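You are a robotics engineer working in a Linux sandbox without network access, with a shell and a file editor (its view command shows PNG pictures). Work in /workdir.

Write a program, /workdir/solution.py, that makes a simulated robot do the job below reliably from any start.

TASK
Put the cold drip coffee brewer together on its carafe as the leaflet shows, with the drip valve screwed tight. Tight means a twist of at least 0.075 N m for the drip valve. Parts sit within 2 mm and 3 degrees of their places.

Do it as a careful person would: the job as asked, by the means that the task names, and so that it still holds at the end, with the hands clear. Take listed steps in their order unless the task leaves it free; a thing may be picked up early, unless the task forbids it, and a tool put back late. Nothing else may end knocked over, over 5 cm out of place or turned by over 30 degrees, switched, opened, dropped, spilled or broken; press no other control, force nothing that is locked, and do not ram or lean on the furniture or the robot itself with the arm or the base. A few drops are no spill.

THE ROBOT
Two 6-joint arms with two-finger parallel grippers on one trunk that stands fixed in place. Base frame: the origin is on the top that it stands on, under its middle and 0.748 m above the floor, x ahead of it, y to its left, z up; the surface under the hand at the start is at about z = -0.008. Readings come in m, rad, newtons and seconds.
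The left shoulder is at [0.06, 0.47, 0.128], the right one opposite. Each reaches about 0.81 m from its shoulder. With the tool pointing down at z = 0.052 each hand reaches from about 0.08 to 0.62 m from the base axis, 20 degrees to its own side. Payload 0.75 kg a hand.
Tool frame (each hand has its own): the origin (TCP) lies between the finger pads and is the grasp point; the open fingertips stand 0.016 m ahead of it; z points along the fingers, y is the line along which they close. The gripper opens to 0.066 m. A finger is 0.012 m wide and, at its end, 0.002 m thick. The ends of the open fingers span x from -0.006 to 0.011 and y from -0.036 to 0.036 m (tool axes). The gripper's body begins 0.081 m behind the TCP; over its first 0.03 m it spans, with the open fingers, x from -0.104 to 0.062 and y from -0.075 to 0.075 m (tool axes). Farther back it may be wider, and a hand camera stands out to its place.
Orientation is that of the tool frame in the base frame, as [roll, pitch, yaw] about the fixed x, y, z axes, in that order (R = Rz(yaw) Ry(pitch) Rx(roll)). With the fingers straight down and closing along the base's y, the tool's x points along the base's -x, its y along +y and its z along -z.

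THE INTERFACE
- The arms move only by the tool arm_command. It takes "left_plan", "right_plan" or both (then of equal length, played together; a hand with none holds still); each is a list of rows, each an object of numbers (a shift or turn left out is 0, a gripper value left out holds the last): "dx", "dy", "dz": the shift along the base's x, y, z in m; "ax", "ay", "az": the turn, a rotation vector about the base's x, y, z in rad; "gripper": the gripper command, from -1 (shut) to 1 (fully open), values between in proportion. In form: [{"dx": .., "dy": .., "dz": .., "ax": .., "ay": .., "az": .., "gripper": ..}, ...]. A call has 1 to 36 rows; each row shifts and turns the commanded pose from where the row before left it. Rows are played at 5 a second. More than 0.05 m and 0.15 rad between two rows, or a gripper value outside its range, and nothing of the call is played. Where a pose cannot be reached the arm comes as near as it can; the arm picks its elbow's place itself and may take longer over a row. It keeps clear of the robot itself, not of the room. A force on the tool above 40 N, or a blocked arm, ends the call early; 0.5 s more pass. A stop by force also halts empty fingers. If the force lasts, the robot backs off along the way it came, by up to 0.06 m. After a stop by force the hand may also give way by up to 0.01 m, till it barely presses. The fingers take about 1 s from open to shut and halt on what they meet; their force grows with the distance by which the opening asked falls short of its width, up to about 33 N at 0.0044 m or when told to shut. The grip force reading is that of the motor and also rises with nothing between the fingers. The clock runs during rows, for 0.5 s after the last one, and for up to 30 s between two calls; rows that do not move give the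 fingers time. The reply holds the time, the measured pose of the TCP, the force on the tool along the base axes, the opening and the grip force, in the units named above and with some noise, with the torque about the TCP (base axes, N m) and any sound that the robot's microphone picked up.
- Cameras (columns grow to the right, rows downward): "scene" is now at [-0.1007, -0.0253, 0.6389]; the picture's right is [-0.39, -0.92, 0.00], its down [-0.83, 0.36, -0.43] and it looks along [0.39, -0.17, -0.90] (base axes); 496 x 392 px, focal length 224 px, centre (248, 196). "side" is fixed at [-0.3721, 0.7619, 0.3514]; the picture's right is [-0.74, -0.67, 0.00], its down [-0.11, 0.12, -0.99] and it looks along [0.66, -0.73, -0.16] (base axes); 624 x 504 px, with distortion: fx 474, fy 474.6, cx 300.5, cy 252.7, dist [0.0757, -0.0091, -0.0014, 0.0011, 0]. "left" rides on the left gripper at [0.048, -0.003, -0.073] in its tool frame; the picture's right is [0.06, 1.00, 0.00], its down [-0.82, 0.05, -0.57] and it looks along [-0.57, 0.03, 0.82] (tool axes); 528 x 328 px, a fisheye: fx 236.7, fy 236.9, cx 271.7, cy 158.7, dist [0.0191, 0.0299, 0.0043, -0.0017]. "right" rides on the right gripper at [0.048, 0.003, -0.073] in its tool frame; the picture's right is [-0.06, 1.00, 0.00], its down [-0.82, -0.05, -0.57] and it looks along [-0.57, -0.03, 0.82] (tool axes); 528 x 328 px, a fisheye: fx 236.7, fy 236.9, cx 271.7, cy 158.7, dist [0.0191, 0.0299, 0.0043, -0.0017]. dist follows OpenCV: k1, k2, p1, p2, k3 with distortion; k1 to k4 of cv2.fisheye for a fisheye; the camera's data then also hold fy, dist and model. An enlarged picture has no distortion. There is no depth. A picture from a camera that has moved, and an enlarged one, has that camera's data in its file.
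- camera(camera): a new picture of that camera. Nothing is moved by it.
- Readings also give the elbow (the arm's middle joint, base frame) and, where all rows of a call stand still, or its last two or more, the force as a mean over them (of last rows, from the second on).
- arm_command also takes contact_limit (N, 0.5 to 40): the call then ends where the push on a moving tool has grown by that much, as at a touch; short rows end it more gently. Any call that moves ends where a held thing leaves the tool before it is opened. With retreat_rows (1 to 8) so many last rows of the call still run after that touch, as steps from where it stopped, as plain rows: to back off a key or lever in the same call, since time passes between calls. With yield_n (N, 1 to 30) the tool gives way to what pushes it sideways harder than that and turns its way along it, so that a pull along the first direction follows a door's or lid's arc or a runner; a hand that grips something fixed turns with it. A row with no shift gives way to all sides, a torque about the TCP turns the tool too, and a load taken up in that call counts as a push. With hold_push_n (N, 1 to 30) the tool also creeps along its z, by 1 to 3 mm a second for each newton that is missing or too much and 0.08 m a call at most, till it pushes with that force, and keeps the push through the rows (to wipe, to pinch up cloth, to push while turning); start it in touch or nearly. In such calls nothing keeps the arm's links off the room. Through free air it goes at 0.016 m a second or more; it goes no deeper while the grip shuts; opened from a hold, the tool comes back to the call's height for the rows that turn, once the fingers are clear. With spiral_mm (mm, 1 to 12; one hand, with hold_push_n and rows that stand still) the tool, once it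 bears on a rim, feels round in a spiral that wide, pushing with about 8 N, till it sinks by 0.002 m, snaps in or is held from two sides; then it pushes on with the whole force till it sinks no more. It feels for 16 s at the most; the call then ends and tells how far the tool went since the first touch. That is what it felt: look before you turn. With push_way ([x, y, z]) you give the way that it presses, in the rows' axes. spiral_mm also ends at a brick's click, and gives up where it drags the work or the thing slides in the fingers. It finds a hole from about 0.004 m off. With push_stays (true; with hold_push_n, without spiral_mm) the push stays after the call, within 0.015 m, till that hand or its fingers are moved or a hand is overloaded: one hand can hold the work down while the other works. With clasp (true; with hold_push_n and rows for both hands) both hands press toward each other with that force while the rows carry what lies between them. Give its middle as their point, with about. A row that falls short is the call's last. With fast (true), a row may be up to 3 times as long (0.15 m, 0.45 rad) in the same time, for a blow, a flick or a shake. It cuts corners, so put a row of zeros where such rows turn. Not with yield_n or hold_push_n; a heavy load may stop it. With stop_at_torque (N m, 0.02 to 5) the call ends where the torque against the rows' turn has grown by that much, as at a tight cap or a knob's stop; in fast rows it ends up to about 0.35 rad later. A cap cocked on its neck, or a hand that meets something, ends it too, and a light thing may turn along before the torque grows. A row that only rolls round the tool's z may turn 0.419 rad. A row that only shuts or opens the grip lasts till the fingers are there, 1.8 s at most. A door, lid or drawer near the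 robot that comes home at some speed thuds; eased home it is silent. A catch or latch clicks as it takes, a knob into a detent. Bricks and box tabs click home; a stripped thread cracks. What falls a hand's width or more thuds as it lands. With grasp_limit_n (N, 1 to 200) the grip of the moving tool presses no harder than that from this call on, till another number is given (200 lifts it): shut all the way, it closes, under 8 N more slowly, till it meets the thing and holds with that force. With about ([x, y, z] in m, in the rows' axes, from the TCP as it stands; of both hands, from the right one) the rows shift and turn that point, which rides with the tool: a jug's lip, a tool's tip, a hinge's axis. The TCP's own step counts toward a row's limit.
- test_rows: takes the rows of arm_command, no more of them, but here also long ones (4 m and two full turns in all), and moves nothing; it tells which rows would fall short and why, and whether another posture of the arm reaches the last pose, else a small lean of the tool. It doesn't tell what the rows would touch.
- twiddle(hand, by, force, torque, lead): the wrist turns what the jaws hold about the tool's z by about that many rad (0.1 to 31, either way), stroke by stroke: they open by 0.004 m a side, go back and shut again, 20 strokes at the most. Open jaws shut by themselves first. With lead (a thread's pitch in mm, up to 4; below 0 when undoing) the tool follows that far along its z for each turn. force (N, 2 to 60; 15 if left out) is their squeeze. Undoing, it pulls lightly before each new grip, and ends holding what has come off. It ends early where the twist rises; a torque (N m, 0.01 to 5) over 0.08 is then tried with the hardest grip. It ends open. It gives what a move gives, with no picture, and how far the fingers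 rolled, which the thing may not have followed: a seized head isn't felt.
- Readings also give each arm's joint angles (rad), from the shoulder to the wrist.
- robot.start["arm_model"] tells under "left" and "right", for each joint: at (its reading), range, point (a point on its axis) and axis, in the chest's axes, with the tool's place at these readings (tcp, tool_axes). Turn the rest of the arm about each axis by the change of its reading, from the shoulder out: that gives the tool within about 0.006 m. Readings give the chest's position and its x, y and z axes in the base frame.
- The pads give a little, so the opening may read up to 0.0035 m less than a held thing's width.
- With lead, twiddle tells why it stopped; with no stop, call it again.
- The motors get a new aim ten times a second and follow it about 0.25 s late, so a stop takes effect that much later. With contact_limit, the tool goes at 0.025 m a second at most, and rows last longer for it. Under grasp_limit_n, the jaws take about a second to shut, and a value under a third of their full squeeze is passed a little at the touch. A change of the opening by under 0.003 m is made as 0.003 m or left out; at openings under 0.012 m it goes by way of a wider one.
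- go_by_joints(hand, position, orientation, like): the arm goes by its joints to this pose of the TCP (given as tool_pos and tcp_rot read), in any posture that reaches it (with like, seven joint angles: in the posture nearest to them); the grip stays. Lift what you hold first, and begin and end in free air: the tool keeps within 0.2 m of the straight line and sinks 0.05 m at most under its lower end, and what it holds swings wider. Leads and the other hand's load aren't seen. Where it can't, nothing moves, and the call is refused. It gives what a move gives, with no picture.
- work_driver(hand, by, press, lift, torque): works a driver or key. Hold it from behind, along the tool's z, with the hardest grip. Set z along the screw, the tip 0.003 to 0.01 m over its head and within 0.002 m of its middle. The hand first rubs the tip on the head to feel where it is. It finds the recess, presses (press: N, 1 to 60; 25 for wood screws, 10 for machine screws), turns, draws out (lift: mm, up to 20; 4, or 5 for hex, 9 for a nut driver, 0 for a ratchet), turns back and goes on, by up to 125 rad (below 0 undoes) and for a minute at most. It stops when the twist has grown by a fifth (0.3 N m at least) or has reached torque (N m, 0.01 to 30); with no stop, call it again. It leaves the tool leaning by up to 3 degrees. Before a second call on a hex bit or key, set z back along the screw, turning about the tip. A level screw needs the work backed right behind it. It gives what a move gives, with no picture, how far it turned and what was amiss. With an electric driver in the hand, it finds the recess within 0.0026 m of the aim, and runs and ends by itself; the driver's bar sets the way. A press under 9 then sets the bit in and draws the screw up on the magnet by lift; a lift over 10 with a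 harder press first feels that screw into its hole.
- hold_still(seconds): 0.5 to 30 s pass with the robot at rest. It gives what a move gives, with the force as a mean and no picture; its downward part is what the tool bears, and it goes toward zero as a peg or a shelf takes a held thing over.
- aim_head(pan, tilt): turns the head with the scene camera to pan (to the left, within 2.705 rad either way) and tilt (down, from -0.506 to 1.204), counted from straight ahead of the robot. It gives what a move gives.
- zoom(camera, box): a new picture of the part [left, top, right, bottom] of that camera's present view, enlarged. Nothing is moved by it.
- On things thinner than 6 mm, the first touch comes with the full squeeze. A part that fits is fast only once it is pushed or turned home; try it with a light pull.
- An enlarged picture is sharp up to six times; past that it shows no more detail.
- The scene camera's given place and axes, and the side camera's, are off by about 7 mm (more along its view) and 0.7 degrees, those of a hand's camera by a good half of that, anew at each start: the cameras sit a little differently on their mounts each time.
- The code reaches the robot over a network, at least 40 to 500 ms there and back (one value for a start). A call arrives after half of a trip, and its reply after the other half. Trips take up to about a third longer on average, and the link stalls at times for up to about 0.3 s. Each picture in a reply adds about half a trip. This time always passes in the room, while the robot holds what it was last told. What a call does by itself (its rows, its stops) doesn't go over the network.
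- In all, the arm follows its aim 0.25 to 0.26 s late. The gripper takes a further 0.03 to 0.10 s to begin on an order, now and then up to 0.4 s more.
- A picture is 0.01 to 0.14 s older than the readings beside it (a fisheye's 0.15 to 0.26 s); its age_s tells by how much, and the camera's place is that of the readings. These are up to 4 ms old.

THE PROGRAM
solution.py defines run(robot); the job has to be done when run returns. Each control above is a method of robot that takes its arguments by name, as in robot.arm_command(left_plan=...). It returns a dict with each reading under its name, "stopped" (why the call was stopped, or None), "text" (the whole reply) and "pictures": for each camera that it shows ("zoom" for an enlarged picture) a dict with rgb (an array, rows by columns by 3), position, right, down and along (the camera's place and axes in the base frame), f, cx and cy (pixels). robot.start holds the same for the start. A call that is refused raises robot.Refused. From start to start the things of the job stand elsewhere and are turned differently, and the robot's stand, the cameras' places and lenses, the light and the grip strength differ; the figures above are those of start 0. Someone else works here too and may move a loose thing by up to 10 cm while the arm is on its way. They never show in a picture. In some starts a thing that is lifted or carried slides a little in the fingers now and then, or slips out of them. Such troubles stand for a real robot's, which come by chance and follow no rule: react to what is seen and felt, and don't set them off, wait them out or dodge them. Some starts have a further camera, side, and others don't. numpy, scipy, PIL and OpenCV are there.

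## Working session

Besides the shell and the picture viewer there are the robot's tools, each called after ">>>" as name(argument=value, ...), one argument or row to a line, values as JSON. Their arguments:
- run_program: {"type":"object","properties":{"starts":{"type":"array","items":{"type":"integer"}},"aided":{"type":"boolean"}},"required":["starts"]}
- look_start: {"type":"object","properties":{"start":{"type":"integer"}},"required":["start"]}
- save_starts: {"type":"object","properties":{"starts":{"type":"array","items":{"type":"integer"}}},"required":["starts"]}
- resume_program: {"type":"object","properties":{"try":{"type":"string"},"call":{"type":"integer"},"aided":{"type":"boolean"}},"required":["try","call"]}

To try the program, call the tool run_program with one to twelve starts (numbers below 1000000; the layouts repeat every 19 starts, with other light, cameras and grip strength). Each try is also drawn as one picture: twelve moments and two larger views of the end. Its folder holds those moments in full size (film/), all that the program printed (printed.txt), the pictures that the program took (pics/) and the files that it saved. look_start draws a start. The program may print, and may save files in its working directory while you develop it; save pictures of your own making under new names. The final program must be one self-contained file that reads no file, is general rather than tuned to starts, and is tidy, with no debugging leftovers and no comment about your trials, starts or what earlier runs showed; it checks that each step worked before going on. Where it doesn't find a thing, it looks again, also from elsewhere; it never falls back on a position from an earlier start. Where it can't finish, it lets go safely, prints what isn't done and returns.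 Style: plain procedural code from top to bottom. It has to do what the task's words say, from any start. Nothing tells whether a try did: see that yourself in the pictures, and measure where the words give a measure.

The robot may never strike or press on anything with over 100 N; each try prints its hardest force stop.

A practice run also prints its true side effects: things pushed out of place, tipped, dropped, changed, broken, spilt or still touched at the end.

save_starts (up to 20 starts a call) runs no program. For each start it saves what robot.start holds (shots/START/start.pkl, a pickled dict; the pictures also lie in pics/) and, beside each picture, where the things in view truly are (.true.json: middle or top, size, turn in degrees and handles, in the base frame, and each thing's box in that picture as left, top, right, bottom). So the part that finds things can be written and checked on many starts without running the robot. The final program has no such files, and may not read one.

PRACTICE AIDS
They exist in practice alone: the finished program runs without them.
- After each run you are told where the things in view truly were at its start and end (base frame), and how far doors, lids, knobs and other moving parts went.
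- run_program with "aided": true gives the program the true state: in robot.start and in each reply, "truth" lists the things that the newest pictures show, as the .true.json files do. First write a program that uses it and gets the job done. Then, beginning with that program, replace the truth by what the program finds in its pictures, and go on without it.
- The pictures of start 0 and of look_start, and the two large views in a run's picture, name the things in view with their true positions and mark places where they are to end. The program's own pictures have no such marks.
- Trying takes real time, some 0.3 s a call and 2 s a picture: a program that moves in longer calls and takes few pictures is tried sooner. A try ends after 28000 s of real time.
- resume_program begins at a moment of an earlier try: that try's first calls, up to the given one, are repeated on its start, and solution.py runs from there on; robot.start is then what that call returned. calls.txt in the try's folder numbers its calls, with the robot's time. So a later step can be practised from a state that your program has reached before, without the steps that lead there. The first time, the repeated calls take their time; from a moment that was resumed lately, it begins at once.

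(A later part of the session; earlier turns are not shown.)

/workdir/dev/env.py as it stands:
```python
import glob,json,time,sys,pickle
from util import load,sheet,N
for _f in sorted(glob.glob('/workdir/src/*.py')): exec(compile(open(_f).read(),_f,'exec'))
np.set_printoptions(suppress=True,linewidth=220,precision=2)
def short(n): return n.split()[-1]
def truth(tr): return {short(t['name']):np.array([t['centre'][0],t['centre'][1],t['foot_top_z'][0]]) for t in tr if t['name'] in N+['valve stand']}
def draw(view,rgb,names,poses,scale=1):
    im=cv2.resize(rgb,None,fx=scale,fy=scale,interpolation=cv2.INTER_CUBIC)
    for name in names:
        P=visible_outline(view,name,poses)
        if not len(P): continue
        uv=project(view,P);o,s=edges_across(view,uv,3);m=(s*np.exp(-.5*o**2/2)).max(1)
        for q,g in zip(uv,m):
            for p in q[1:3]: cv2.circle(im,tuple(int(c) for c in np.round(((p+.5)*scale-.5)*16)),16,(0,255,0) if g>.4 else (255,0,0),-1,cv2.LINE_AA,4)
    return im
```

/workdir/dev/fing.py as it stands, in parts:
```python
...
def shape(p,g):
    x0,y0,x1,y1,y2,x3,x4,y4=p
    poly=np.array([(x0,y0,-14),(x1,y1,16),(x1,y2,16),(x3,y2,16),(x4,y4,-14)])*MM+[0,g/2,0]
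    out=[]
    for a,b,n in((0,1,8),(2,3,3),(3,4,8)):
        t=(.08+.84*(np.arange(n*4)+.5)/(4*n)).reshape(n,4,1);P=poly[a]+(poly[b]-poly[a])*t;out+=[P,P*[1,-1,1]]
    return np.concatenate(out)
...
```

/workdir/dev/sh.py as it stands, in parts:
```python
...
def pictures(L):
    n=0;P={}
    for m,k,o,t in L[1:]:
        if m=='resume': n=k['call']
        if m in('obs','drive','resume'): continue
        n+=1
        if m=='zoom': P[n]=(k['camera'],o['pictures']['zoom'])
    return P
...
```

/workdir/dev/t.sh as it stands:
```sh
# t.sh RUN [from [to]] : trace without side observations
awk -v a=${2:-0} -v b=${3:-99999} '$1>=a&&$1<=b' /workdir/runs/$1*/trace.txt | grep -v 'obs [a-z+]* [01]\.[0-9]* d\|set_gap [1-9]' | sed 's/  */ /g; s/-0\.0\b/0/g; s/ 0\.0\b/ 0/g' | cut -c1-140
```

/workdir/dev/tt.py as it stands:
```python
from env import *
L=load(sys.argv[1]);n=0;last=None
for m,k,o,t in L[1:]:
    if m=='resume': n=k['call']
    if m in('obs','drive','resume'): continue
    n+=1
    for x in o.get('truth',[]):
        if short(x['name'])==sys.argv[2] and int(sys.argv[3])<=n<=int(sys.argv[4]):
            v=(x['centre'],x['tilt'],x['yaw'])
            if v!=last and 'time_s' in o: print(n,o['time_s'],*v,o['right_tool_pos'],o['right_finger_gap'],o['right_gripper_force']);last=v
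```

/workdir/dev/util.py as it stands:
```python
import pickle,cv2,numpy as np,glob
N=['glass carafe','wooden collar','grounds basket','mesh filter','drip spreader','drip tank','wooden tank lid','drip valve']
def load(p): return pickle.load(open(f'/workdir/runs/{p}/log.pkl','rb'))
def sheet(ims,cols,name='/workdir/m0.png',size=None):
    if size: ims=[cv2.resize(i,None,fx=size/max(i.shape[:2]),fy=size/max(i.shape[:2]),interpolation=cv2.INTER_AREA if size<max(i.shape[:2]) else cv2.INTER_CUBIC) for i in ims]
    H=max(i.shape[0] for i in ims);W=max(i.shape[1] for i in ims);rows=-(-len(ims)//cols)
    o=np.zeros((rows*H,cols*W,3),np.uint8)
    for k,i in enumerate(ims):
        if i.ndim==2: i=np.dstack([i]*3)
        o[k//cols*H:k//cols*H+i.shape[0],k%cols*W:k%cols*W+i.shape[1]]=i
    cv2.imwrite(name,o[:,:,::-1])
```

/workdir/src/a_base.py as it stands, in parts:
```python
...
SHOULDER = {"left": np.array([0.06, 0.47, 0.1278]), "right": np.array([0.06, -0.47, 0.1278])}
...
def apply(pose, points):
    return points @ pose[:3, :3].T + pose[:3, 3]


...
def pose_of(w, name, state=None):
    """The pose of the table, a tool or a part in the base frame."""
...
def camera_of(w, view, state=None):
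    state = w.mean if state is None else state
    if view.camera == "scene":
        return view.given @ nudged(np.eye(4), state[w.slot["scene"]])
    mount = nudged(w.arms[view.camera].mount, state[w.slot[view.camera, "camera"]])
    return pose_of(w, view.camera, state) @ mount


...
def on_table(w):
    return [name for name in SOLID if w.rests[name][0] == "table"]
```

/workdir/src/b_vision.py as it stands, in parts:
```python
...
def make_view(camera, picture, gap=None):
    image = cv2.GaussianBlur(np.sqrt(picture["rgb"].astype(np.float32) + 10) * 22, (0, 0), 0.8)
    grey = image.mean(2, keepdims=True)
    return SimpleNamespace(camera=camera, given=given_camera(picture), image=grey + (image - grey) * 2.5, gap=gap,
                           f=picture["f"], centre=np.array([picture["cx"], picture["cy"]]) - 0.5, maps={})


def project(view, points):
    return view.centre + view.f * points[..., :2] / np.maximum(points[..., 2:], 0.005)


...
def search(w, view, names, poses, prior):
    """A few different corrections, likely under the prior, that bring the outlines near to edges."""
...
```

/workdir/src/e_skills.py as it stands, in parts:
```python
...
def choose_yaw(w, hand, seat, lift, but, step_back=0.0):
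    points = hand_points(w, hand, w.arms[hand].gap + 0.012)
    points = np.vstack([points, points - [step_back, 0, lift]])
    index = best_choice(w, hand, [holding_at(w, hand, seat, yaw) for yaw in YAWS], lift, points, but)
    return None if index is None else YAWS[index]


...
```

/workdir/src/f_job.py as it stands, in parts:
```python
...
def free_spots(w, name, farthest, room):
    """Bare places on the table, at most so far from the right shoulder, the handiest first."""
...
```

```bash
cd /workdir/dev && awk '$1>=56&&$1<=96' ../runs/023_start8*/trace.txt | grep set_gap; python tt.py 023_start8 basket 60 95; python tt.py 023_start8 collar 84 95; cat tail.py | head -70
```

```text
  60    set_gap 64.7->66.0 n=1
  67    set_gap 0.0->49.3 n=1
  89      set_gap 56.8->53.6 n=1
  91      set_gap 66.0->54.0 n=1
  96      set_gap 66.0->54.1 n=1
60 102.5 [0.261, -0.035, 0.018] 0 30.0 [0.2652, -0.0368, 0.0708] 0.066 0.0
67 110.2 [0.262, -0.036, 0.019] 3 36.0 [0.2654, -0.0385, 0.0483] 0.0493 29.8
69 112.7 [0.262, -0.036, 0.054] 3 36.0 [0.2646, -0.0384, 0.0835] 0.0493 30.3
71 116.7 [0.073, -0.111, 0.15] 0 55.0 [0.0761, -0.1135, 0.1787] 0.0493 30.3
73 119.7 [0.072, -0.157, 0.13] 0 56.0 [0.0751, -0.16, 0.1592] 0.0493 30.2
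75 121.7 [0.07, -0.157, 0.124] 0 56.0 [0.0733, -0.1601, 0.153] 0.0493 29.6
76 122.7 [0.071, -0.156, 0.123] 0 56.0 [0.0744, -0.1595, 0.1519] 0.0493 29.9
77 123.8 [0.072, -0.156, 0.115] 0 56.0 [0.0753, -0.1597, 0.1444] 0.0493 29.7
78 125.0 [0.071, -0.156, 0.106] 0 56.0 [0.0743, -0.1599, 0.1351] 0.0493 30.5
79 126.2 [0.07, -0.155, 0.097] 0 56.0 [0.0736, -0.159, 0.1259] 0.0493 29.9
80 127.3 [0.07, -0.156, 0.087] 0 56.0 [0.0736, -0.1594, 0.1168] 0.0493 30.1
81 128.5 [0.072, -0.155, 0.079] 0 55.0 [0.075, -0.1593, 0.1081] 0.0493 30.1
82 129.6 [0.07, -0.156, 0.073] 0 55.0 [0.0734, -0.1596, 0.1027] 0.0493 30.3
83 130.6 [0.07, -0.155, 0.07] 1 55.0 [0.0737, -0.1588, 0.0996] 0.0493 30.3
84 131.5 [0.071, -0.155, 0.069] 0 56.0 [0.0741, -0.1592, 0.0987] 0.0493 29.0
89 136.5 [0.071, -0.155, 0.069] 0 55.0 [0.0758, -0.158, 0.0985] 0.0536 0.0
90 138.9 [0.072, -0.155, 0.114] 1 55.0 [0.0766, -0.1582, 0.1435] 0.0539 0.1
84 131.5 [0.07, -0.156, 0.08] 0 -17.0 [0.0741, -0.1592, 0.0987] 0.0493 29.0
85 132.5 [0.07, -0.155, 0.08] 0 -17.0 [0.0742, -0.1593, 0.0983] 0.0493 29.6
89 136.5 [0.07, -0.155, 0.08] 0 -18.0 [0.0758, -0.158, 0.0985] 0.0536 0.0
90 138.9 [0.071, -0.155, 0.125] 1 -18.0 [0.0766, -0.1582, 0.1435] 0.0539 0.1

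_depth=[0];_W=[None];_out=open('trace.txt','w')
def _note(*a):
    print('%4d'%_W[0].robot.n,'  '*_depth[0],*a,file=_out,flush=True)
def _f(v,k=1000,p=1): return '['+' '.join('%.*f'%(p,x*k) for x in v)+']'
def _trace(name,after=None):
    f=globals()[name]
    def g(w,*a,**k):
        _W[0]=w
        if not after: _note(name,*[x for x in a if isinstance(x,str)])
        n=w.robot.n;_depth[0]+=1
        try: r=f(w,*a,**k)
        except (Again,GiveUp) as e:
            if not getattr(e,'seen',0): _note('!!',repr(e));e.seen=1
            raise
        finally: _depth[0]-=1
        if after: _note(name,after(w,r,*a,**k),'n=%d'%(w.robot.n-n))
        return r
    globals()[name]=g
def _miss(w,h,pose):
    m=step_between(pose,pose_of(w,h));return _f(m[:3])+_f(m[3:],57.3)
_obs=observe
_trk=track;_sc=[]
def track(w,view,name,*a):
    _sc.append('');names=pile(w,name);before=poses_in(w,view,names);r=_trk(w,view,name,*a);x=' '.join(_sc);_sc.clear()
    return _rep(w,view,names,before,r,x)
def observe(w,view,names,*a,**k):
    before=poses_in(w,view,names);r=_obs(w,view,names,*a,**k)
    if _sc: _sc.append('%.2f'%(r or 0));return r
    return _rep(w,view,names,before,r,'%.2f'%(r or 0))
def _rep(w,view,names,before,r,x):
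    if r is not None:
        now=poses_in(w,view,[*w.rests,*w.arms]);n=names[-1]
        LOG.append(('obs',dict(names=names,score=r,poses=now,camera=view.camera,gap=view.gap,call=w.robot.n),{},''))
        if n in SOLID:
            P=pose_of(w,n);par=w.rests[n][0];rel=P[:3,3]-pose_of(w,par)[:3,3];ax=P[:2,2]
            if par in w.arms: Q=inv(pose_of(w,par))@P;rel=apply(Q,UP*GRIPS[n][1]*MM)-TIPS;ax=Q[:2,2]
            d=camera_of(w,view)[:3,:3]@step_between(before[n],now[n])[:3]
            _note('obs',names[0]+'+'*(len(names)-1),x,'d',_f(d),'on',par,_f(rel),'ax',_f(ax,57.3))
        elif r<.7 or not w.arms[n].known: _note('obs',n,'%.2f'%r,_f(w.mean[w.slot[n,'camera']]))
    return r
_drv=drive
def drive(w,hand,path,*a,**k):
    q0=w.arms[hand].q;r=_drv(w,hand,path,*a,**k);arm=w.arms[hand]
    LOG.append(('drive',dict(hand=hand,q0=q0,goal=path[-1],q=arm.q,order=arm.order,way=arm.way.copy(),free=k.get('free',True),call=w.robot.n),{},''))
    return r
for _n in 'survey pick put_on let_go get_to_know set_down shift screw_in sits_right back_off'.split():
    if _n in globals(): _trace(_n)
_trace('settle',lambda w,r,h,pose,*a,**k:_miss(w,h,pose));_trace('travel',lambda w,r,h,pose,*a,**k:_f(pose[:3,3],p=0)+_miss(w,h,pose));_trace('lower',lambda w,r,h,pose,*a,**k:_miss(w,h,pose))
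_trace('set_gap',lambda w,r,h,g:'%.1f->%.1f'%(g*1000,w.arms[h].gap*1000))
_trace('roll',lambda w,r,a,*x,**k:'%.2f to %.2f lag %.0f tw %.2f %s'%(a,w.arms['right'].q[5],(w.arms['right'].order-w.arms['right'].q)[5]*1000,w.arms['right'].twist,(r or '')[:16])+_rel());_trace('screw_stroke',lambda w,r,p:'%.2f %.2f'%r)
_run=run
def run(robot):
    t=_tm.time()
    r=Rec(robot);_W[0]=SimpleNamespace(robot=r)
    if RESUME: r.start={**r.start,'pictures':_pk.load(open('/workdir/runs/%s/log.pkl'%RESUME[0],'rb'))[0][2]['pictures']}
    try: _run(r)
    finally:
        _pk.dump(LOG,open('log.pkl','wb'));w=_W[0];r=w.robot;w.robot=None;_pk.dump(w,open('world.pkl','wb'));print('real %.0f s, calls %.0f s'%(_tm.time()-t,sum(o.get('real',0) for n,k,o,t in LOG)))
_kt=keep_trying;_SN={}
try: RESUME
except NameError: RESUME=None
def keep_trying(w,step,*a):
    global RESUME
    _W[0]=w;key=(step.__name__,)+a
    if RESUME:
        if key!=RESUME[1]: return
        d=_pk.loads(_pk.load(open('/workdir/runs/%s/snap.pkl'%RESUME[0],'rb'))[RESUME[-1]]);RESUME=None
        w.robot.n=d.pop('robot');vars(w).update(d);take_readings(w,w.robot.start);LOG.append(('resume',dict(call=w.robot.n),{},''))
    _note('STEP',key)
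```

```bash
cd /workdir && cat src/b_vision.py; sed -n 86,95p runs/023_start8*/calls.txt | cut -c1-200
```

```text
# ---------------------------------------------------------------- outlines

def make_view(camera, picture, gap=None):
    image = cv2.GaussianBlur(np.sqrt(picture["rgb"].astype(np.float32) + 10) * 22, (0, 0), 0.8)
    grey = image.mean(2, keepdims=True)
    return SimpleNamespace(camera=camera, given=given_camera(picture), image=grey + (image - grey) * 2.5, gap=gap,
                           f=picture["f"], centre=np.array([picture["cx"], picture["cy"]]) - 0.5, maps={})


def project(view, points):
    return view.centre + view.f * points[..., :2] / np.maximum(points[..., 2:], 0.005)


def shares(count):
    """Evenly spaced numbers between 0 and 1, four for each of so many pieces."""
    return (np.arange(count * 4) + 0.5).reshape(count, 4) / (count * 4)


def around(radius, angle, height):
    return np.stack(np.broadcast_arrays(radius * np.cos(angle), radius * np.sin(angle), height), -1)


def part_outline(name, eye):
    """Short pieces of the part's rims and silhouette as seen from eye, and a point just outside each."""
    pieces, probes = [], []
    distance, bearing = norm(eye[:2]) + 1e-9, np.arctan2(eye[1], eye[0])
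    fine = np.clip(0.2 / norm(eye - UP * HEIGHT[name]), 1, 2)
    for k, section in enumerate(SECTIONS[name]):
        sides = np.diff(section, axis=0)
        lengths = norm(sides, axis=1)
        outward = np.c_[sides[:, 1], -sides[:, 0]] / lengths[:, None]
        closed = len(section) > 2 and np.array_equal(section[0], section[-1])
        for i, (r, z) in enumerate(section[:len(section) - closed]):
            if r == 0 or (i and lengths[i - 1] < 0.3 * MM):
                continue
            angles = bearing + 2 * np.pi * shares(int(np.clip(800 * r * fine, 10 * fine, 28)))
            if (k, i) in GENTLE.get(name, []):
                sight = np.broadcast_arrays(distance * np.cos(angles.mean(1) - bearing) - r, eye[2] - z)
                angles = angles[((outward[[i - 1, i]] @ sight).prod(0) < 0) & (i > 0)]
            near = [outward[j] for j in (i - 1, i) if (j >= 0 or closed) and j < len(sides)]
            probe = section[i] + 0.05 * MM * sum(near)
            pieces.append(around(r, angles, z))
            probes.append(around(probe[0], angles.mean(1), probe[1]))
        for (r, z), side, length, (out, up) in zip(section, sides, lengths, outward):
            grazing = out * r + up * (z - eye[2])
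            if abs(out) < 0.3 or length < 2.5 * MM or abs(grazing) > 0.98 * abs(out) * distance:
                continue
            along = shares(int(np.ceil(fine * length / 0.0053)))
            for angle in bearing + np.arccos(grazing / (out * distance)) * np.array([1, -1]):
                pieces.append(around(r + along * side[0], angle, z + along * side[1]))
                probes.append(pieces[-1].mean(1) + 0.1 * MM * around(out, angle, up))
    return np.concatenate(pieces), np.concatenate(probes)


def both_fingers(points, gap):
    """Points given in mm from a finger's pad, in the tool frame for either finger."""
    points = np.array(points) * MM + [0, gap / 2, 0]
    return [points, points * [1, -1, 1]]


def finger_outline(gap):
    edges = [((15.2, 15.5, -14), (9.1, 3, 16), 8), ((9.1, 0, 16), (-0.35, 0, 16), 4), ((-0.35, 0, 16), (-11.3, 3, -14), 8)]
    pieces = [a + np.subtract(b, a) * (0.08 + 0.84 * shares(count))[..., None] for a, b, count in edges]
    return np.concatenate(both_fingers(np.concatenate(pieces), gap))


def behind_fingers(gap, eye, points):
    """Which of the points a finger hides from the eye, all in the tool frame."""
    wedge = [(x, y, 16) for x in (-0.4, 9.1) for y in (0, 3)] + [(x, y, -52) for x in (-25.5, 23) for y in (6.9, 31)]
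    knuckle = [(x, y, z) for x, z in ((20, -36), (28.5, -42), (31, -50), (-25, -55)) for y in (6, 30)]
    hidden = np.zeros(len(points), bool)
    for corners in both_fingers(wedge, gap) + both_fingers(knuckle, gap):
        faces = ConvexHull(corners).equations
        near, far = (p @ faces[:, :3].T + faces[:, 3] - 0.8 * MM for p in (eye, points))
        crossing = near / (near - far + 1e-12)
        hidden |= np.where(far < near, crossing, 0).max(1) < np.where(far > near, crossing, 1).min(1)
    return hidden


def hidden_by(name, eye, points):
    """Which of the points the part hides from the eye, all in the part's frame."""
    hidden, sight = np.zeros(len(points), bool), eye - points
    flat, level = points[:, :2], sight[:, :2]
    with np.errstate(all="ignore"):
        for section in SECTIONS[name][:len(SOLID[name])]:
            for (r0, z0), (r1, z1) in zip(section[:-1], section[1:]):
                if z0 == z1:
                    t = (z0 - points[:, 2]) / sight[:, 2]
                    r = norm(flat + t[:, None] * level, axis=1)
                    hidden |= (t > 0) & (t < 1) & ((r - r0) * (r - r1) < 0)
                    continue
                slope = (r1 - r0) / (z1 - z0)
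                r, dr = r0 + slope * (points[:, 2] - z0), slope * sight[:, 2]
                a, b, c = (level ** 2).sum(1) - dr ** 2, (flat * level).sum(1) - r * dr, (flat ** 2).sum(1) - r ** 2
                t = (-b + np.sqrt(b * b - a * c) * [[1], [-1]]) / a
                z = points[:, 2] + t * sight[:, 2]
                hidden |= ((t > 0) & (t < 1) & ((z - z0) * (z - z1) < 0)).any(0)
    return hidden


def visible_outline(view, name, poses):
    """The pieces of a thing's outline that the view shows, given all poses in the camera's frame."""
    if name in SHOULDER:
        return apply(poses[name], finger_outline(view.gap))
    pieces, probes = (apply(poses[name], points) for points in part_outline(name, inv(poses[name])[:3, 3]))
    pixels, size = project(view, pieces), np.array(view.image.shape[1::-1])
    shown = ((pixels > 3) & (pixels < size - 4)).all((1, 2)) & (norm(pixels[:, 0] - pixels[:, -1], axis=1) > 0.7)
    if view.camera in poses:
        back = inv(poses[view.camera])
        ends = apply(back, pieces[shown][:, [0, 3]].reshape(-1, 3))
        shown[shown] = ~behind_fingers(view.gap, back[:3, 3], ends).reshape(-1, 2).any(1)
    for other, pose in poses.items():
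        if other in SOLID and shown.any():
            middle = apply(pose, UP * HEIGHT[other] / 2)
            passing = norm(np.cross(probes[shown], middle), axis=1) / norm(probes[shown], axis=1)
            if passing.min() < np.hypot(RADIUS[other], HEIGHT[other] / 2):
                back = inv(pose)
                shown[shown] = ~hidden_by(other, back[:3, 3], apply(back, probes[shown]))
    return pieces[shown]


# ---------------------------------------------------------------- fitting outlines to edges

def normals_of(pixels):
    tangent = np.gradient(pixels, axis=1)
    tangent /= norm(tangent, axis=2, keepdims=True) + 1e-9
    return tangent[..., ::-1] * [1, -1]


def edge_map(view, shrink):
    """Strength and direction of the edges in the shrunken view, as vectors at twice their angle."""
    if shrink not in view.maps:
        small = cv2.resize(view.image, None, fx=1 / shrink, fy=1 / shrink, interpolation=cv2.INTER_AREA)
        small = cv2.GaussianBlur(small, (0, 0), 0.6)
        dx, dy = cv2.Sobel(small, -1, 1, 0) / 8, cv2.Sobel(small, -1, 0, 1) / 8
        xx, yy, xy = (dx * dx).sum(2), (dy * dy).sum(2), (dx * dy).sum(2)
        strongest = cv2.dilate(xx + yy, np.ones((3, 3))) + 25
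        view.maps[shrink] = cv2.GaussianBlur(np.dstack([xx - yy, 2 * xy]) / strongest[..., None], (0, 0), 1)
    return view.maps[shrink]


def rough_scores(view, pieces, moves):
    """How well the pieces lie along edges of their own direction, after each of the moves."""
    shrink = max(1, round(view.f * MM / pieces[..., 2].mean()))
    nx, ny = normals_of(project(view, pieces[:, [0, 3]]))[:, 0].T
    at = (project(view, pieces.mean(1) + moves) + 0.5) / shrink - 0.5
    found = cv2.remap(edge_map(view, shrink), at.astype(np.float32), None, cv2.INTER_LINEAR)
    return (found[..., 0] @ (nx * nx - ny * ny) + found[..., 1] @ (2 * nx * ny)) / len(pieces)


def edges_across(view, pixels, reach):
    """Offset and strength (0 to 1) of the edges that run beside each piece."""
    steps = np.arange(-reach - 1, reach + 1.01, 0.5)
    at = (pixels[:, :, None] + normals_of(pixels)[:, :, None] * steps[:, None]).reshape(-1, len(steps), 2)
    colours = cv2.remap(view.image, at.astype(np.float32), None, cv2.INTER_CUBIC, borderMode=cv2.BORDER_REPLICATE)
    colours = colours.reshape(len(pixels), 4, len(steps), 3).mean(1)
    slope = norm(colours[:, 2:] - colours[:, :-2], axis=2)
    before, here, after = slope[:, :-2], slope[:, 1:-1], slope[:, 2:]
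    offset = steps[2:-2] + 0.25 * np.clip((before - after) / np.minimum(before + after - 2 * here, -1e-6), -1, 1)
    return offset, ((here > before) & (here >= after)) * here ** 2 / (here ** 2 + 16)


def outline_and_motion(view, names, poses):
    """The visible pieces of these things, and how their middles move with the things' six numbers each."""
    pieces, motion = [], []
    for i, name in enumerate(names):
        pieces.append(visible_outline(view, name, poses))
        lever = pieces[-1].mean(1) - poses[name][:3, 3]
        motion.append(np.zeros((len(lever), 3, 6 * len(names))))
        motion[-1][:, :, 6 * i:6 * i + 3] = np.eye(3)
        motion[-1][:, :, 6 * i + 3:6 * i + 6] = np.cross(lever[:, None], np.eye(3))
    return np.concatenate(pieces), np.concatenate(motion)


def search(w, view, names, poses, prior):
    """A few different corrections, likely under the prior, that bring the outlines near to edges."""
    pieces, motion = outline_and_motion(view, names, poses)
    some = w.random.permutation(len(pieces))[:140]
    pieces, motion = pieces[some], motion[some].reshape(-1, len(prior))
    root = np.linalg.cholesky(prior)
    modes = np.linalg.svd(motion @ root, full_matrices=False)[2][:6] @ root.T

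    def moves(trials):
        return (trials @ (modes @ motion.T)).reshape(-1, len(pieces), 3)

    def rated(trials):
        return rough_scores(view, pieces, moves(trials)).reshape(trials.shape[:-1]) - 0.002 * (trials ** 2).sum(-1)

    trials = 1.3 * w.random.standard_normal((6000, 6))
    best = trials[np.argsort(-rated(trials))[:40]]
    for scale in (0.5, 0.3, 0.15):
        trials = best[:, None] + np.linspace(0, scale, 40)[:, None] * w.random.standard_normal((40, 40, 6))
        best = trials[np.arange(40), rated(trials).argmax(1)]
    chosen = []
    for trial in best[np.argsort(-rated(best))]:
        if all(norm(moves(trial - other), axis=2).mean() > 0.004 for other in chosen):
            chosen.append(trial)
    return chosen[:4] @ modes


def refine(view, names, poses, prior, change):
    """Draws the outlines onto the nearest edges. Gives the score, the correction and the edges' information."""
    widest = max(1.5, 1.5 * MM * view.f / max(poses[names[0]][2, 3], 0.1))
    for width in [*np.geomspace(widest, 1, 5), 1, 1]:
        now = {**poses, **{name: nudged(poses[name], step) for name, step in zip(names, change.reshape(-1, 6))}}
        pieces, motion = outline_and_motion(view, names, now)
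        if len(pieces) < 12:
            return 0.0, change, None
        pixels, middle = project(view, pieces), pieces.mean(1)
        across = normals_of(pixels).mean(1) * view.f / middle[:, 2:]
        flow = np.einsum("pi,pij->pj", np.c_[across, -(across * middle[:, :2]).sum(1) / middle[:, 2]], motion)
        offset, strength = edges_across(view, pixels, np.ceil(3 * width + 1))
        step = np.zeros(len(change))
        for _ in range(12):
            weight = strength * np.exp(-0.5 * ((offset - (flow @ step)[:, None]) / width) ** 2)
            trust = 1 / (weight.sum(1) + 0.3) / width ** 2
            information = flow.T @ (flow * (trust * weight.sum(1))[:, None])
            pull = flow.T @ (trust * (weight * offset).sum(1))
            step = solve(prior @ information + np.eye(len(step)), prior @ pull - change)
        change = change + step
    return weight.max(1).mean(), change, information


def poses_in(w, view, names, state=None):
    eye = inv(camera_of(w, view, state))
    return {name: eye @ pose_of(w, name, state) for name in names}


def expectation(w, view, names, state):
    """The things' poses in the camera's frame, their derivative by the state, and their covariance."""
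    poses = np.array(list(poses_in(w, view, names, state).values()))
    slope = np.zeros((6 * len(names), len(state)))
    for i in np.flatnonzero(np.diag(w.cov)):
        other = state.copy()
        other[i] += 1e-6
        moved = np.array(list(poses_in(w, view, names, other).values()))
        turn = moved[:, :3, :3] @ poses[:, :3, :3].transpose(0, 2, 1)
        slope[:, i] = np.c_[(moved - poses)[:, :3, 3], turn[:, [2, 0, 1], [1, 2, 0]]].ravel() * 1e6
    prior = slope @ w.cov @ slope.T
    for i, place in enumerate(poses[:, :3, 3]):
        prior[6 * i:6 * i + 3, 6 * i:6 * i + 3] += np.outer(place, place) * 0.003 ** 2 + np.eye(3) * 0.0001 ** 2
        prior[6 * i + 3:6 * i + 6, 6 * i + 3:6 * i + 6] += np.eye(3) * 0.004 ** 2
    return poses, slope, prior


def observe(w, view, names, enough=0.5):
    """Fits these things in the view and learns from it if they match.

    Gives the share of their outline that lies on edges, or None if too little of it can be seen.
    """
    poses = poses_in(w, view, [*w.rests, *w.arms])
    if sum(len(visible_outline(view, name, poses)) for name in names) < 25:
        return None
    prior = expectation(w, view, names, w.mean)[2]
    starts = [np.zeros(len(prior)), *search(w, view, names, poses, prior)]
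    score, change, information = max((refine(view, names, poses, prior, s) for s in starts), key=lambda fit: fit[0])
    if score >= enough:
        fitted = [nudged(poses[name], step) for name, step in zip(names, change.reshape(-1, 6))]
        pull, state = solve(prior, change), w.mean
        for _ in range(3):
            expected, slope, prior = expectation(w, view, names, state)
            miss = np.concatenate([step_between(a, b) for a, b in zip(expected, fitted)]) + slope @ (state - w.mean)
            gain = w.cov @ slope.T @ inv(np.eye(len(prior)) + information @ prior)
            state = w.mean + gain @ (information @ miss + pull)
        cov = w.cov - gain @ information @ slope @ w.cov
        w.mean, w.cov = state, (cov + cov.T) / 2
    return score


def track(w, view, name, enough, spread):
    """Observes a part with all on it. It is taken to have moved, by about that spread, if that fits clearly better."""
    before = w.mean.copy(), w.cov.copy()
    stayed = observe(w, view, pile(w, name), enough)
    if stayed is None:
        return None
    after, better = (w.mean, w.cov), max(enough, stayed + 0.04)
    w.mean, w.cov = before
    loosen(w, name, spread)
    moved = observe(w, view, pile(w, name), better)
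    if moved < better:
        w.mean, w.cov = after
        return stayed
    return moved



86 133.5 s arm_command
87 134.4 s arm_command
88 134.5 s zoom
89 136.5 s arm_command
90 138.9 s arm_command
91 145.1 s arm_command
92 145.1 s zoom
93 147.8 s hold_still
94 148.6 s go_by_joints
95 149.7 s hold_still
```

```bash
cd /workdir/dev && cat > g.py <<'E'
import sys,glob,re,collections
G=collections.defaultdict(list);R=collections.defaultdict(list);L=collections.defaultdict(list);D=collections.defaultdict(list)
for p in sys.argv[1:]:
  for f in sorted(glob.glob('/workdir/runs/%s*/trace.txt'%p)):
    name=None;lg=False;pk=False;first=False
    for l in open(f):
        t=l.split()
        if len(t)<2: continue
        if t[1]=='pick': name=t[3];pk=True
        if t[1]=='screw_in': name=None
        if t[1]=='let_go': lg=True
        if t[1]=='lower' and pk: L[name].append(float(re.search(r'\[(.*?)\]',l).group(1).split()[2]))
        if t[1]=='obs' and first and t[2]==name: D[name].append(float(re.search(r'on \w+ \[(.*?)\]',l).group(1).split()[2]));first=False
        if t[1]=='set_gap' and name:
            a,b=map(float,t[2].split('->'))
            if a==0 and pk: G[name].append(b);pk=False;first=True
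            elif lg: R[name].append(round(b-a,1));lg=False
for n in G: print(n,'\n gap',sorted(G[n]),'\n rel',sorted(R[n]),'\n low',sorted(L[n]),'\n seen',sorted(D[n]))
E
python g.py 021 022 023
```

```text
carafe 
 gap [2.7, 2.8, 3.1, 3.3, 3.7, 3.8] 
 rel [-0.2, -0.1, -0.1, 0.0, 0.0, 0.1] 
 low [-0.3, -0.0, 0.4, 0.6, 0.6, 0.8] 
 seen [-1.5, -0.5, -0.4, -0.2, 0.3, 0.3]
collar 
 gap [7.5, 7.6, 8.4, 8.4, 8.6, 8.7, 8.7, 8.7, 15.6, 16.1, 16.3, 16.3, 16.5, 16.6, 16.8] 
 rel [-0.4, -0.1, 0.0, 0.0, 0.0, 0.0, 0.0, 0.0, 0.0, 0.0, 0.0, 0.0, 0.1, 0.1, 0.1] 
 low [-2.3, -1.0, -0.6, -0.6, -0.6, -0.3, -0.2, -0.2, -0.2, 0.0, 0.1, 0.3, 0.5, 0.6, 1.0] 
 seen [-3.6, -2.8, -2.4, -2.2, -1.3, -0.9, -0.9, -0.9, -0.8, -0.8, -0.3, -0.2, 0.3, 0.4, 0.8]
basket 
 gap [45.3, 45.4, 45.5, 45.5, 45.6, 45.6, 45.6, 45.7, 46.0, 46.0, 49.3] 
 rel [-12.0, -12.0, -12.0, -11.9, -3.2, -0.8, -0.7, -0.4, -0.4, -0.3, -0.2, -0.2, 0.4, 0.5, 0.5] 
 low [-3.1, -1.8, -0.9, -0.8, -0.6, -0.3, -0.1, -0.0, 0.4, 0.6, 0.9] 
 seen [-3.8, -1.8, -1.5, -1.2, -1.2, -1.1, -0.9, -0.5, 0.8, 0.8, 1.0]
filter 
 gap [11.2, 11.4, 11.4, 11.4, 11.4, 11.6, 11.6, 11.6, 11.6, 11.6, 11.7, 11.7, 11.7, 11.8, 11.8, 11.9] 
 rel [-0.5, -0.3, -0.3, -0.2, -0.2, -0.2, -0.2, -0.2, -0.2, -0.1, -0.1, 0.1, 0.1, 0.1, 0.5, 0.6] 
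 low [-1.7, -1.6, -0.9, -0.8, -0.8, -0.8, -0.7, -0.7, -0.5, -0.3, 0.1, 0.4, 0.4, 0.6, 0.7, 0.9] 
 seen [-3.7, -1.7, -1.7, -1.4, -1.3, -1.1, -0.8, -0.8, -0.6, -0.6, -0.5, -0.3, -0.1, -0.1, -0.0, 0.8]
spreader 
 gap [46.5, 46.9, 46.9, 47.0, 47.4, 47.5, 47.6, 47.6, 47.6, 47.8, 47.9] 
 rel [-12.0, -12.0, -12.0, -12.0, -0.3, -0.1, -0.1, -0.1, -0.1, -0.1, -0.1, 0.0, 0.0, 0.0, 0.2] 
 low [-2.0, -0.6, -0.6, -0.2, 0.2, 0.3, 0.4, 0.4, 0.4, 0.8, 0.9] 
 seen [-2.1, -1.1, -0.9, -0.6, -0.3, -0.0, 0.2, 0.4, 0.4, 0.5, 0.6]
tank 
 gap [60.0, 60.7, 60.8, 60.9, 61.0, 61.2, 61.2, 61.2, 61.2] 
 rel [-3.3, -3.3, -3.1, -3.1, -2.9, -2.8, -2.8, -2.7, -1.9] 
 low [-1.1, -0.2, 0.1, 0.3, 0.3, 0.7, 0.8, 1.0, 1.0] 
 seen [-1.0, -0.8, 0.1, 0.1, 0.1, 0.2, 0.2, 0.5, 0.9]
lid 
 gap [22.3, 22.4, 22.4, 22.4, 22.4, 22.6, 22.8, 22.8, 22.9, 23.0] 
 rel [-0.2, 0.0, 0.0, 0.0, 0.0, 0.0, 0.1, 0.1, 0.1, 0.1] 
 low [-0.4, -0.2, -0.1, -0.1, -0.1, 0.2, 0.3, 0.3, 0.4, 0.7] 
 seen [-1.4, -1.3, -0.7, -0.2, 0.1, 0.2, 0.2, 0.3, 0.4, 0.6]
valve 
 gap [20.4, 20.5, 20.5, 20.5, 20.5, 20.6, 20.6, 20.7] 
 rel [-0.1, 0.0, 0.0, 0.0, 0.0, 0.1, 0.1, 0.1] 
 low [-0.4, -0.3, 0.2, 0.5, 0.8, 0.8, 1.0, 1.0] 
 seen [-0.5, -0.3, -0.1, -0.1, 0.2, 0.4, 0.6, 0.7]
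```

```bash
cd /workdir/dev && bash t.sh 023_start14 0 400 | grep -v 'obs\|settle\|lower\|set_gap' | cut -c1-80 | head -70; ls ../runs/023_start14*/ ; ls ../runs | tail -12
```

```text
 2 STEP ('fit_part', 'collar')
 2 survey
 3 travel [250 470 298][2.6 1.1 -1.7][0.1 0 -0.2] n=1
 4 travel [250 -470 298][0.9 0.1 0.5][-0.1 0.2 0.1] n=1
 17 pick right collar
 17 get_to_know right
 18 travel [232 -240 240][-2.3 -1.6 0.6][0.2 -0.1 0.1] n=1
 20 travel [270 -250 200][0.2 -0.3 0.4][0.0 -0.3 0.2] n=1
 22 travel [212 -207 170][0.6 1.1 1.8][0.0 0.1 -0.1] n=1
 24 travel [144 145 77][-1.5 -0.9 1.4][0.0 0.1 0] n=1
 40 put_on carafe
 41 travel [283 -160 138][0.8 -0.9 -2.7][-0.3 0.1 -0.2] n=1
 53 let_go right
 56 sits_right collar
 57 STEP ('fit_part', 'basket')
 57 pick right basket
 57 get_to_know right
 58 travel [305 -66 106][-1.1 -0.3 3.2][0.2 -0.2 0.2] n=1
 71 put_on collar
 72 travel [312 -177 193][-1.7 0 -2.6][-0.4 0 0.2] n=1
 88 let_go right
 91 sits_right basket
 92 STEP ('fit_part', 'filter')
 93 travel [250 -470 298][-0.8 2.3 0.4][-0.2 -0.2 -0.1] n=1
 93 shift left filter
 93 pick left filter
 93 get_to_know left
 94 travel [234 55 240][-0.8 0.5 2.1][0.1 0 0.4] n=1
 96 travel [206 27 200][0.3 2.5 1.7][-0.4 -0.1 0.3] n=1
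 98 travel [272 55 170][-1.5 -0.2 2.9][-0.6 -0.3 -0.1] n=1
 100 travel [448 41 93][0.5 0.7 0.7][0.0 0.1 0.3] n=1
 113 !! Again('there is no free place for the filter')
 113 back_off
 118 survey
 119 travel [250 470 298][2.2 -0.3 -0.3][-0.2 0.2 -0.4] n=1
 132 shift left filter
 132 !! Again('there is no free place for the filter')
 132 back_off
 137 survey
 150 shift left filter
 150 !! Again('there is no free place for the filter')
 150 back_off
 155 survey
 156 travel [250 470 298][0.5 0.8 1.1][0.2 0.4 0] n=1
 169 shift left filter
 169 !! Again('there is no free place for the filter')
 169 back_off
 174 survey
 187 shift left filter
 187 !! Again('there is no free place for the filter')
 187 back_off
 192 survey
 193 travel [250 470 298][0.2 -1.9 -0.5][0.2 -0.1 0] n=1
 206 shift left filter
 206 !! Again('there is no free place for the filter')
 206 back_off
 211 survey
 224 shift left filter
 224 !! Again('there is no free place for the filter')
 224 back_off
 229 survey
 230 travel [250 470 298][-1.1 0.4 1.3][-0.1 0 0.6] n=1
 243 shift left filter
 243 !! Again('there is no free place for the filter')
 243 STEP ('clear_hands',)
 243 shift left filter
 244 travel [195 104 81][0.3 1.1 -0.5][-0.2 -0.1 0] n=1
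 250 let_go left
 255 travel [250 470 298][-0.4 -0.6 -0.8][-0.1 0.2 -0.1] n=1
calls.txt
film
film.png
log.pkl
pics
printed.txt
snap.pkl
solution.py
trace.txt
world.pkl
021_start4
021_start5
022_start6
022_start7
022_start8
022_start9
023_start10
023_start11
023_start12
023_start13
023_start14
023_start8
```

```bash
cd /workdir/dev && for r in ../runs/02[23]*; do echo $r $(awk '/pick right collar/{f=1} f&&/set_gap 0.0/{print $1,$3; getline; print; f=0}' $r/trace.txt | tr -s ' ' | tr '\n' '|'); done; cat sh.py | head -40; cat mock.py
```

```text
../runs/022_start6 190 0.0->8.7| 191 obs collar 0.79 0.79 d [-1.3 -0.2 0.1] on right [0.2 -36.2 -2.2] ax [0.0 0.2]|
../runs/022_start7 85 0.0->7.5| 86 obs collar 0.91 0.91 d [-0.5 0.0 -0.0] on right [0.5 -36.0 -0.9] ax [-0.2 -0.1]|
../runs/022_start8
../runs/022_start9 56 0.0->8.6| 57 obs collar 0.85 0.86 d [0.2 -0.3 0.1] on right [-0.2 -36.1 -0.8] ax [-0.1 0.1]|
../runs/023_start10 95 0.0->16.3| 96 obs collar 0.87 0.87 d [0.4 0.1 -0.2] on right [0.9 -32.2 0.8] ax [-0.1 -0.5]|
../runs/023_start11 66 0.0->15.6| 67 obs collar 0.87 0.88 d [-1.5 -1.0 0.2] on right [0.3 -32.1 -0.9] ax [0.1 -0.1]|
../runs/023_start12 37 0.0->16.8| 38 obs collar 0.84 0.83 d [-0.6 0.3 0.1] on right [0.0 -32.3 -0.9] ax [0.1 -0.1]|
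../runs/023_start13 61 0.0->16.5| 62 obs collar 0.86 0.85 d [-1.4 -1.2 0.0] on right [0.8 -32.3 -1.3] ax [-0.1 0.0]|
../runs/023_start14 37 0.0->16.1| 38 obs collar 0.85 0.85 d [-0.2 -3.7 -0.1] on right [1.4 -31.8 -3.6] ax [-22.4 -0.5]|
../runs/023_start8 35 0.0->16.3| 36 obs collar 0.89 0.89 d [0.5 -0.2 0.2] on right [-0.0 -32.3 0.3] ax [-0.2 0.1]|
from env import *
def pictures(L):
    n=0;P={}
    for m,k,o,t in L[1:]:
        if m=='resume': n=k['call']
        if m in('obs','drive','resume'): continue
        n+=1
        if m=='zoom': P[n]=(k['camera'],o['pictures']['zoom'])
    return P
def overlay(L,P,c,raw=False):
    cam,pic=P[c];im=pic['rgb'].copy();txt=str(c)
    for m,k,o,t in L:
        if m=='obs' and k['call']==c and cam!='scene':
            v=make_view(cam,pic,k['gap'])
            if not raw: im=draw(v,im,k['names'],k['poses'])
            txt+=' %s %.2f'%(k['names'][-1][:4],k['score'])
    cv2.putText(im,txt,(4,20),0,.6,(0,0,255),2);return im
if __name__=='__main__':
    L=load(sys.argv[1]);P=pictures(L);a=sys.argv[2:]
    sheet([overlay(L,P,abs(int(c)),int(c)<0) for c in a],min(len(a),3 if len(a)<7 else 4),size=528 if len(a)<4 else 400)
import env
from env import *
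G=vars(env)
def leafdist(P,t):
    a=np.radians(t['yaw']);d=P-np.r_[t['centre'][:2],t['foot_top_z'][0]];u=abs(d[:,0]*np.cos(a)+d[:,1]*np.sin(a));v=abs(-d[:,0]*np.sin(a)+d[:,1]*np.cos(a));s=t['size']
    if 'leaf' in t['name']: return np.maximum(np.maximum(u-s[0]/2,d[:,2]-s[2]),(v-.0965*(1-d[:,2]/.265))*.94).min()
    return np.maximum(np.maximum(u-s[0]/2,v-s[1]/2),d[:,2]-s[2]).min()
def sim(i,jit=0,seed=0,V=0):
    S=pickle.load(open(f'/workdir/shots/{i}/start.pkl','rb'));TT=json.load(open(f'truth{i}.json'));T=truth(TT.values());rg=np.random.default_rng(seed)
    other=[t for k,t in TT.items() if k not in N+['valve stand']];ev=[];worst={};st=SimpleNamespace(name=None,first=True)
    T.setdefault('stand',T.get('valve'))
    if len(T)<9: return print(i,'incomplete',set(SOLID)-set(T))
    if jit:
        n=rg.choice([k for k in T if k not in('valve','stand')])
        for _ in range(99):
            p=T[n]+around(rg.uniform(.04,.1),rg.uniform(0,7),0)
            if all(norm((p-T[k])[:2])>RADIUS[n]+RADIUS[k]+.015 for k in T if k!=n) and norm(p[:2])>.12 and .03<p[0]<.47 and all(leafdist(p[None],t)>RADIUS[n]+.01 for t in other): T[n]=p;ev.append(f'{n}->{p[:2].round(2)}');break
    def note(k,v):
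        if v<worst.get(k,(9,))[0]: worst[k]=(round(v*1000)/1000,st.name)
    def drive(w,h,path,**k):
        a=w.arms[h];pts=hand_points(w,h,a.gap);lim=np.array([3,1.8,3.1,1.55,2.19,2.96])
        for q0,q1 in zip([a.q,*path],path):
            if any(abs(q1)>lim) or q1[1]>1.22 or norm(wrist_of(h,forward(h,q1)))>.595: ev.append(f'LIM {st.name} {q1.round(2)}')
            if abs(q1-q0).max()>1: ev.append(f'JUMP {st.name} {(q1-q0).round(1)}')
            P=apply(forward(h,q1),pts);note('-z',-forward(h,q1)[2,3])
            for t in other: note(t['name'].split()[0] if 'leaf' in t['name'] else 'thing',leafdist(P,t))
        a.q=a.order=path[-1]
    def set_gap(w,h,g): w.arms[h].gap=min(g,FULL_GAP) or GRIPS[st.name][2]*MM
    def look(w,h,*a): pass
    def survey(w):
        for h in w.arms: park(w,h)
        if st.first:
            for n in on_table(w): rest_on(w,n,'table',frame(T[n]*[1,1,0]),doubt(0,0,0))
            w.mean[w.slot['table']]=T['carafe'][2]
        st.first=False;w.places+=[pose_of(w,n)[:2,3] for n in on_table(w)];w.surveyed=True;st.seen=obstacles(w)[5:]
    def look_bare(w,spots,r):
        ok=np.array([all(leafdist(s[None],t)>r for t in other) for s in spots])
        for x,y,R,top in st.seen:
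            for f in np.linspace(0,1,5): c=np.array([-.1,0])+(np.array([x,y])-[-.1,0])*.64/(.64-top*f);ok&=norm(spots[:,:2]-c,axis=1)>R+r
        return ok
    def pick(w,h,n,*a):
        st.name=n;O['pick'](w,h,n,*a);l=np.pi-tilt_of(pose_of(w,h));ev.append(f'{h[0]}:{n[:3]}'+(f'{l:.1f}'[1:] if l>.05 else ''))
    def shift(w,h,n,*a):
        O['shift'](w,h,n,*a)
        if n=='carafe': ev.append(str(pose_of(w,n)[:2,3].round(2)))
    def screw_stroke(w,p): st.name='screw';G['settle'](w,'right',over_valve(w));return .1,1
    no=lambda *a,**k:None
    G.update(drive=drive,set_gap=set_gap,look=look,survey=survey,look_bare=look_bare,pick=pick,shift=shift,take_command=no,hand_view=no,observe=lambda *a:1,back_off=no,sits_right=lambda *a:1,screw_stroke=screw_stroke,check_brewer=no,print=lambda *a:ev.append(' '.join(map(str,a))) if 'not' in str(a).lower() else 0)
    try: G['run'](SimpleNamespace(start=S,Refused=KeyError,hold_still=None))
    except GiveUp as e: ev.append(f'GIVEUP {st.name} {e}')
    bad=[e for e in ev if e[:3] in('GIV','LIM','JUM') or ' not ' in e.lower() or e[:3]=='Not'];near={k:v for k,v in worst.items() if v[0]<.015 and k!='-z' or v[0]<-.39}
    if V or bad or near: print(i,seed,' '.join(dict.fromkeys(ev))[:230],near or '')
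O=dict(G)
if __name__=='__main__':
    for s in range(int(sys.argv[1]),int(sys.argv[2])):
        for i in map(int,sys.argv[3:]) if sys.argv[3:] else range(19): sim(i,s>0,s,s==0)
```

```bash
cd /workdir/dev && cat env.py | head -30; cat > fs.py <<'E'
from env import *
import glob
run,key=sys.argv[1],sys.argv[2]
SN=pickle.load(open(glob.glob('/workdir/runs/%s*/snap.pkl'%run)[0],'rb'));print(list(SN))
E
python fs.py 023_start14 x; tail -8 tail.py
```

```text
import glob,json,time,sys,pickle
from util import load,sheet,N
for _f in sorted(glob.glob('/workdir/src/*.py')): exec(compile(open(_f).read(),_f,'exec'))
np.set_printoptions(suppress=True,linewidth=220,precision=2)
def short(n): return n.split()[-1]
def truth(tr): return {short(t['name']):np.array([t['centre'][0],t['centre'][1],t['foot_top_z'][0]]) for t in tr if t['name'] in N+['valve stand']}
def draw(view,rgb,names,poses,scale=1):
    im=cv2.resize(rgb,None,fx=scale,fy=scale,interpolation=cv2.INTER_CUBIC)
    for name in names:
        P=visible_outline(view,name,poses)
        if not len(P): continue
        uv=project(view,P);o,s=edges_across(view,uv,3);m=(s*np.exp(-.5*o**2/2)).max(1)
        for q,g in zip(uv,m):
            for p in q[1:3]: cv2.circle(im,tuple(int(c) for c in np.round(((p+.5)*scale-.5)*16)),16,(0,255,0) if g>.4 else (255,0,0),-1,cv2.LINE_AA,4)
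    return im
[('fit_part', 'collar'), ('fit_part', 'basket'), ('fit_part', 'filter'), ('clear_hands',)]
_tc=take_command
def take_command(w,h):
    if not RESUME: _tc(w,h)

def _rel():
    o=[l[2] for l in LOG[-5:] if 'truth' in l[2]]
    T={x['name'].split()[-1]:x for x in o[-1]['truth']} if o else {}
    return ' rel %d tank %d tilt %d'%((T['valve']['yaw']-T['tank']['yaw'])%360,T['tank']['yaw'],T['tank']['tilt']) if 'valve' in T and 'tank' in T else ''
```

```bash
cd /workdir/dev && cat > fs.py <<'E'
from env import *
import glob
run,key=sys.argv[1],sys.argv[2]
SN=pickle.load(open(glob.glob('/workdir/runs/%s*/snap.pkl'%run)[0],'rb'))
w=SimpleNamespace(**pickle.loads(SN[[k for k in SN if k[-1]==key][0]]))
v=w.overview;im=np.clip((v.image/22)**2-10,0,255).astype(np.uint8).copy()
name=sys.argv[3];hand=sys.argv[4]
sp=free_spots(w,name,.7,.04);print(len(sp))
for s in sp:
    ok=choose_yaw(w,hand,s,.03,[]) is not None
    r=norm((s-SHOULDER['right'])[:2])
    p=project(v,apply(inv(camera_of(w,v)),s));cv2.circle(im,tuple(int(c) for c in p),5 if r<.55 else 3,(0,255,0) if ok else (255,0,0),-1)
from PIL import Image
print(im.shape,{n:pose_of(w,n)[:2,3] for n in on_table(w)})
Image.fromarray(im).resize((im.shape[1]*1000//im.shape[1],im.shape[0]*1000//im.shape[1])).save('/workdir/m0.png')
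E
python fs.py 023_start14 clear_hands filter left
```

```text
Traceback (most recent call last):
  File "/workdir/dev/fs.py", line 6, in <module>
    v=w.overview;im=np.clip((v.image/22)**2-10,0,255).astype(np.uint8).copy()
                             ^^^^^^^
AttributeError: 'NoneType' object has no attribute 'image'
```

View /workdir/m0.png

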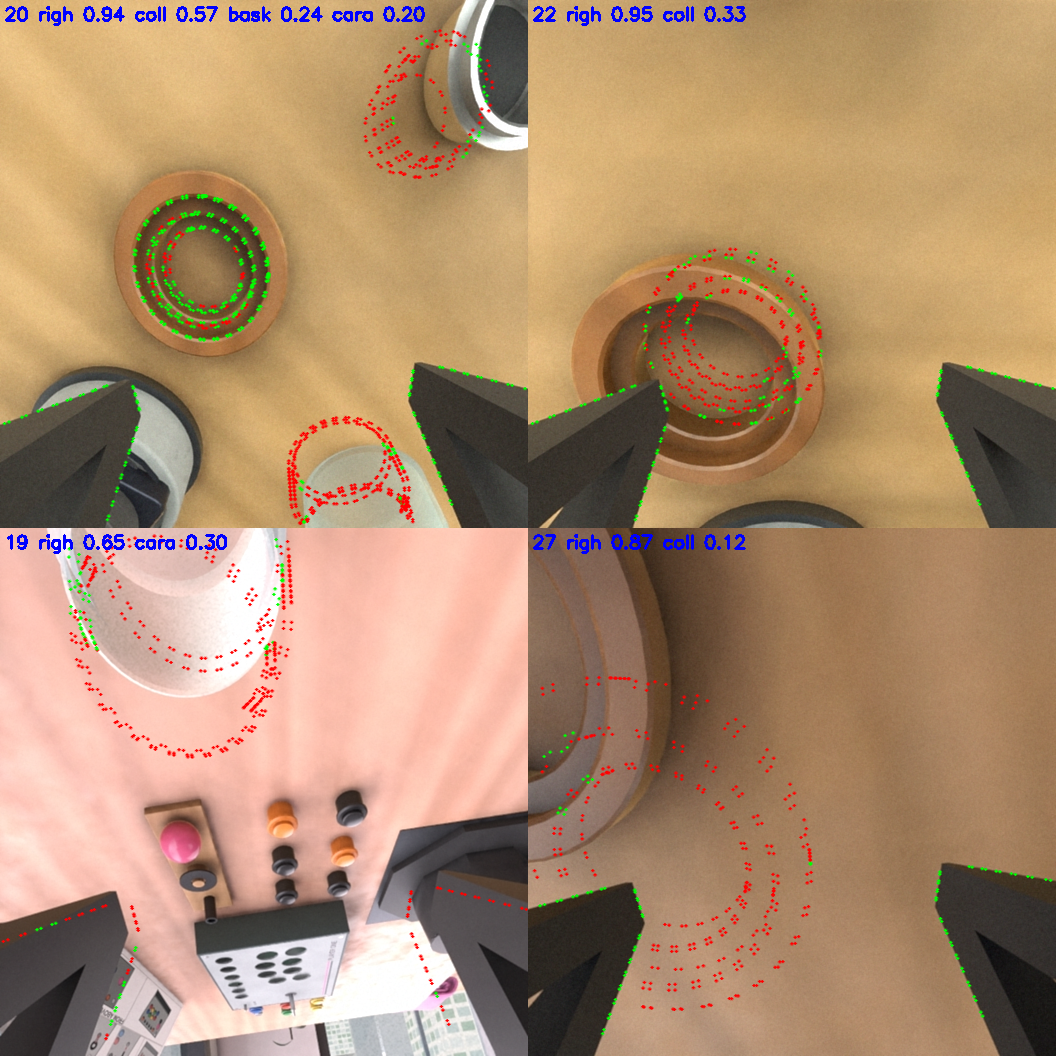

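```bash
cd /workdir/dev && cat > fs.py <<'E'
from env import *
from sh import pictures
import glob
def world(run,key):
    SN=pickle.load(open(glob.glob('/workdir/runs/%s*/snap.pkl'%run)[0],'rb'))
    w=SimpleNamespace(**pickle.loads(SN[[k for k in SN if k[-1]==key][0]]))
    P=pictures(load(run));T=[P[c][1] for c in sorted(P) if P[c][0]=='scene' and c<=w.robot][-12:]
    rgb=np.vstack([np.hstack([t['rgb'] for t in T[i:i+4]]) for i in (0,4,8)])
    w.overview=make_view('scene',{**T[0],'rgb':rgb});return w,rgb
if __name__=='__main__':
    w,im=world(*sys.argv[1:3]);v=w.overview
    name=sys.argv[3];hand=sys.argv[4]
    sp=free_spots(w,name,.7,.04);print(len(sp))
    for s in sp:
        ok=choose_yaw(w,hand,s,.03,[]) is not None
        r=norm((s-SHOULDER['right'])[:2])
        p=project(v,apply(inv(camera_of(w,v)),s));cv2.circle(im,tuple(int(c) for c in p),9 if r<.55 else 5,(0,255,0) if ok else (255,0,0),-1)
    from PIL import Image
    print(im.shape,{n:pose_of(w,n)[:2,3] for n in on_table(w)})
    Image.fromarray(im).resize((1000,im.shape[0]*1000//im.shape[1])).save('/workdir/m0.png')
E
python fs.py 023_start14 clear_hands filter left
```

```text
11
(1176, 1984, 3) {'lid': array([ 0.4 , -0.22]), 'tank': array([0.19, 0.01]), 'spreader': array([ 0.17, -0.12]), 'stand': array([ 0.17, -0.38]), 'carafe': array([ 0.28, -0.21])}
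```

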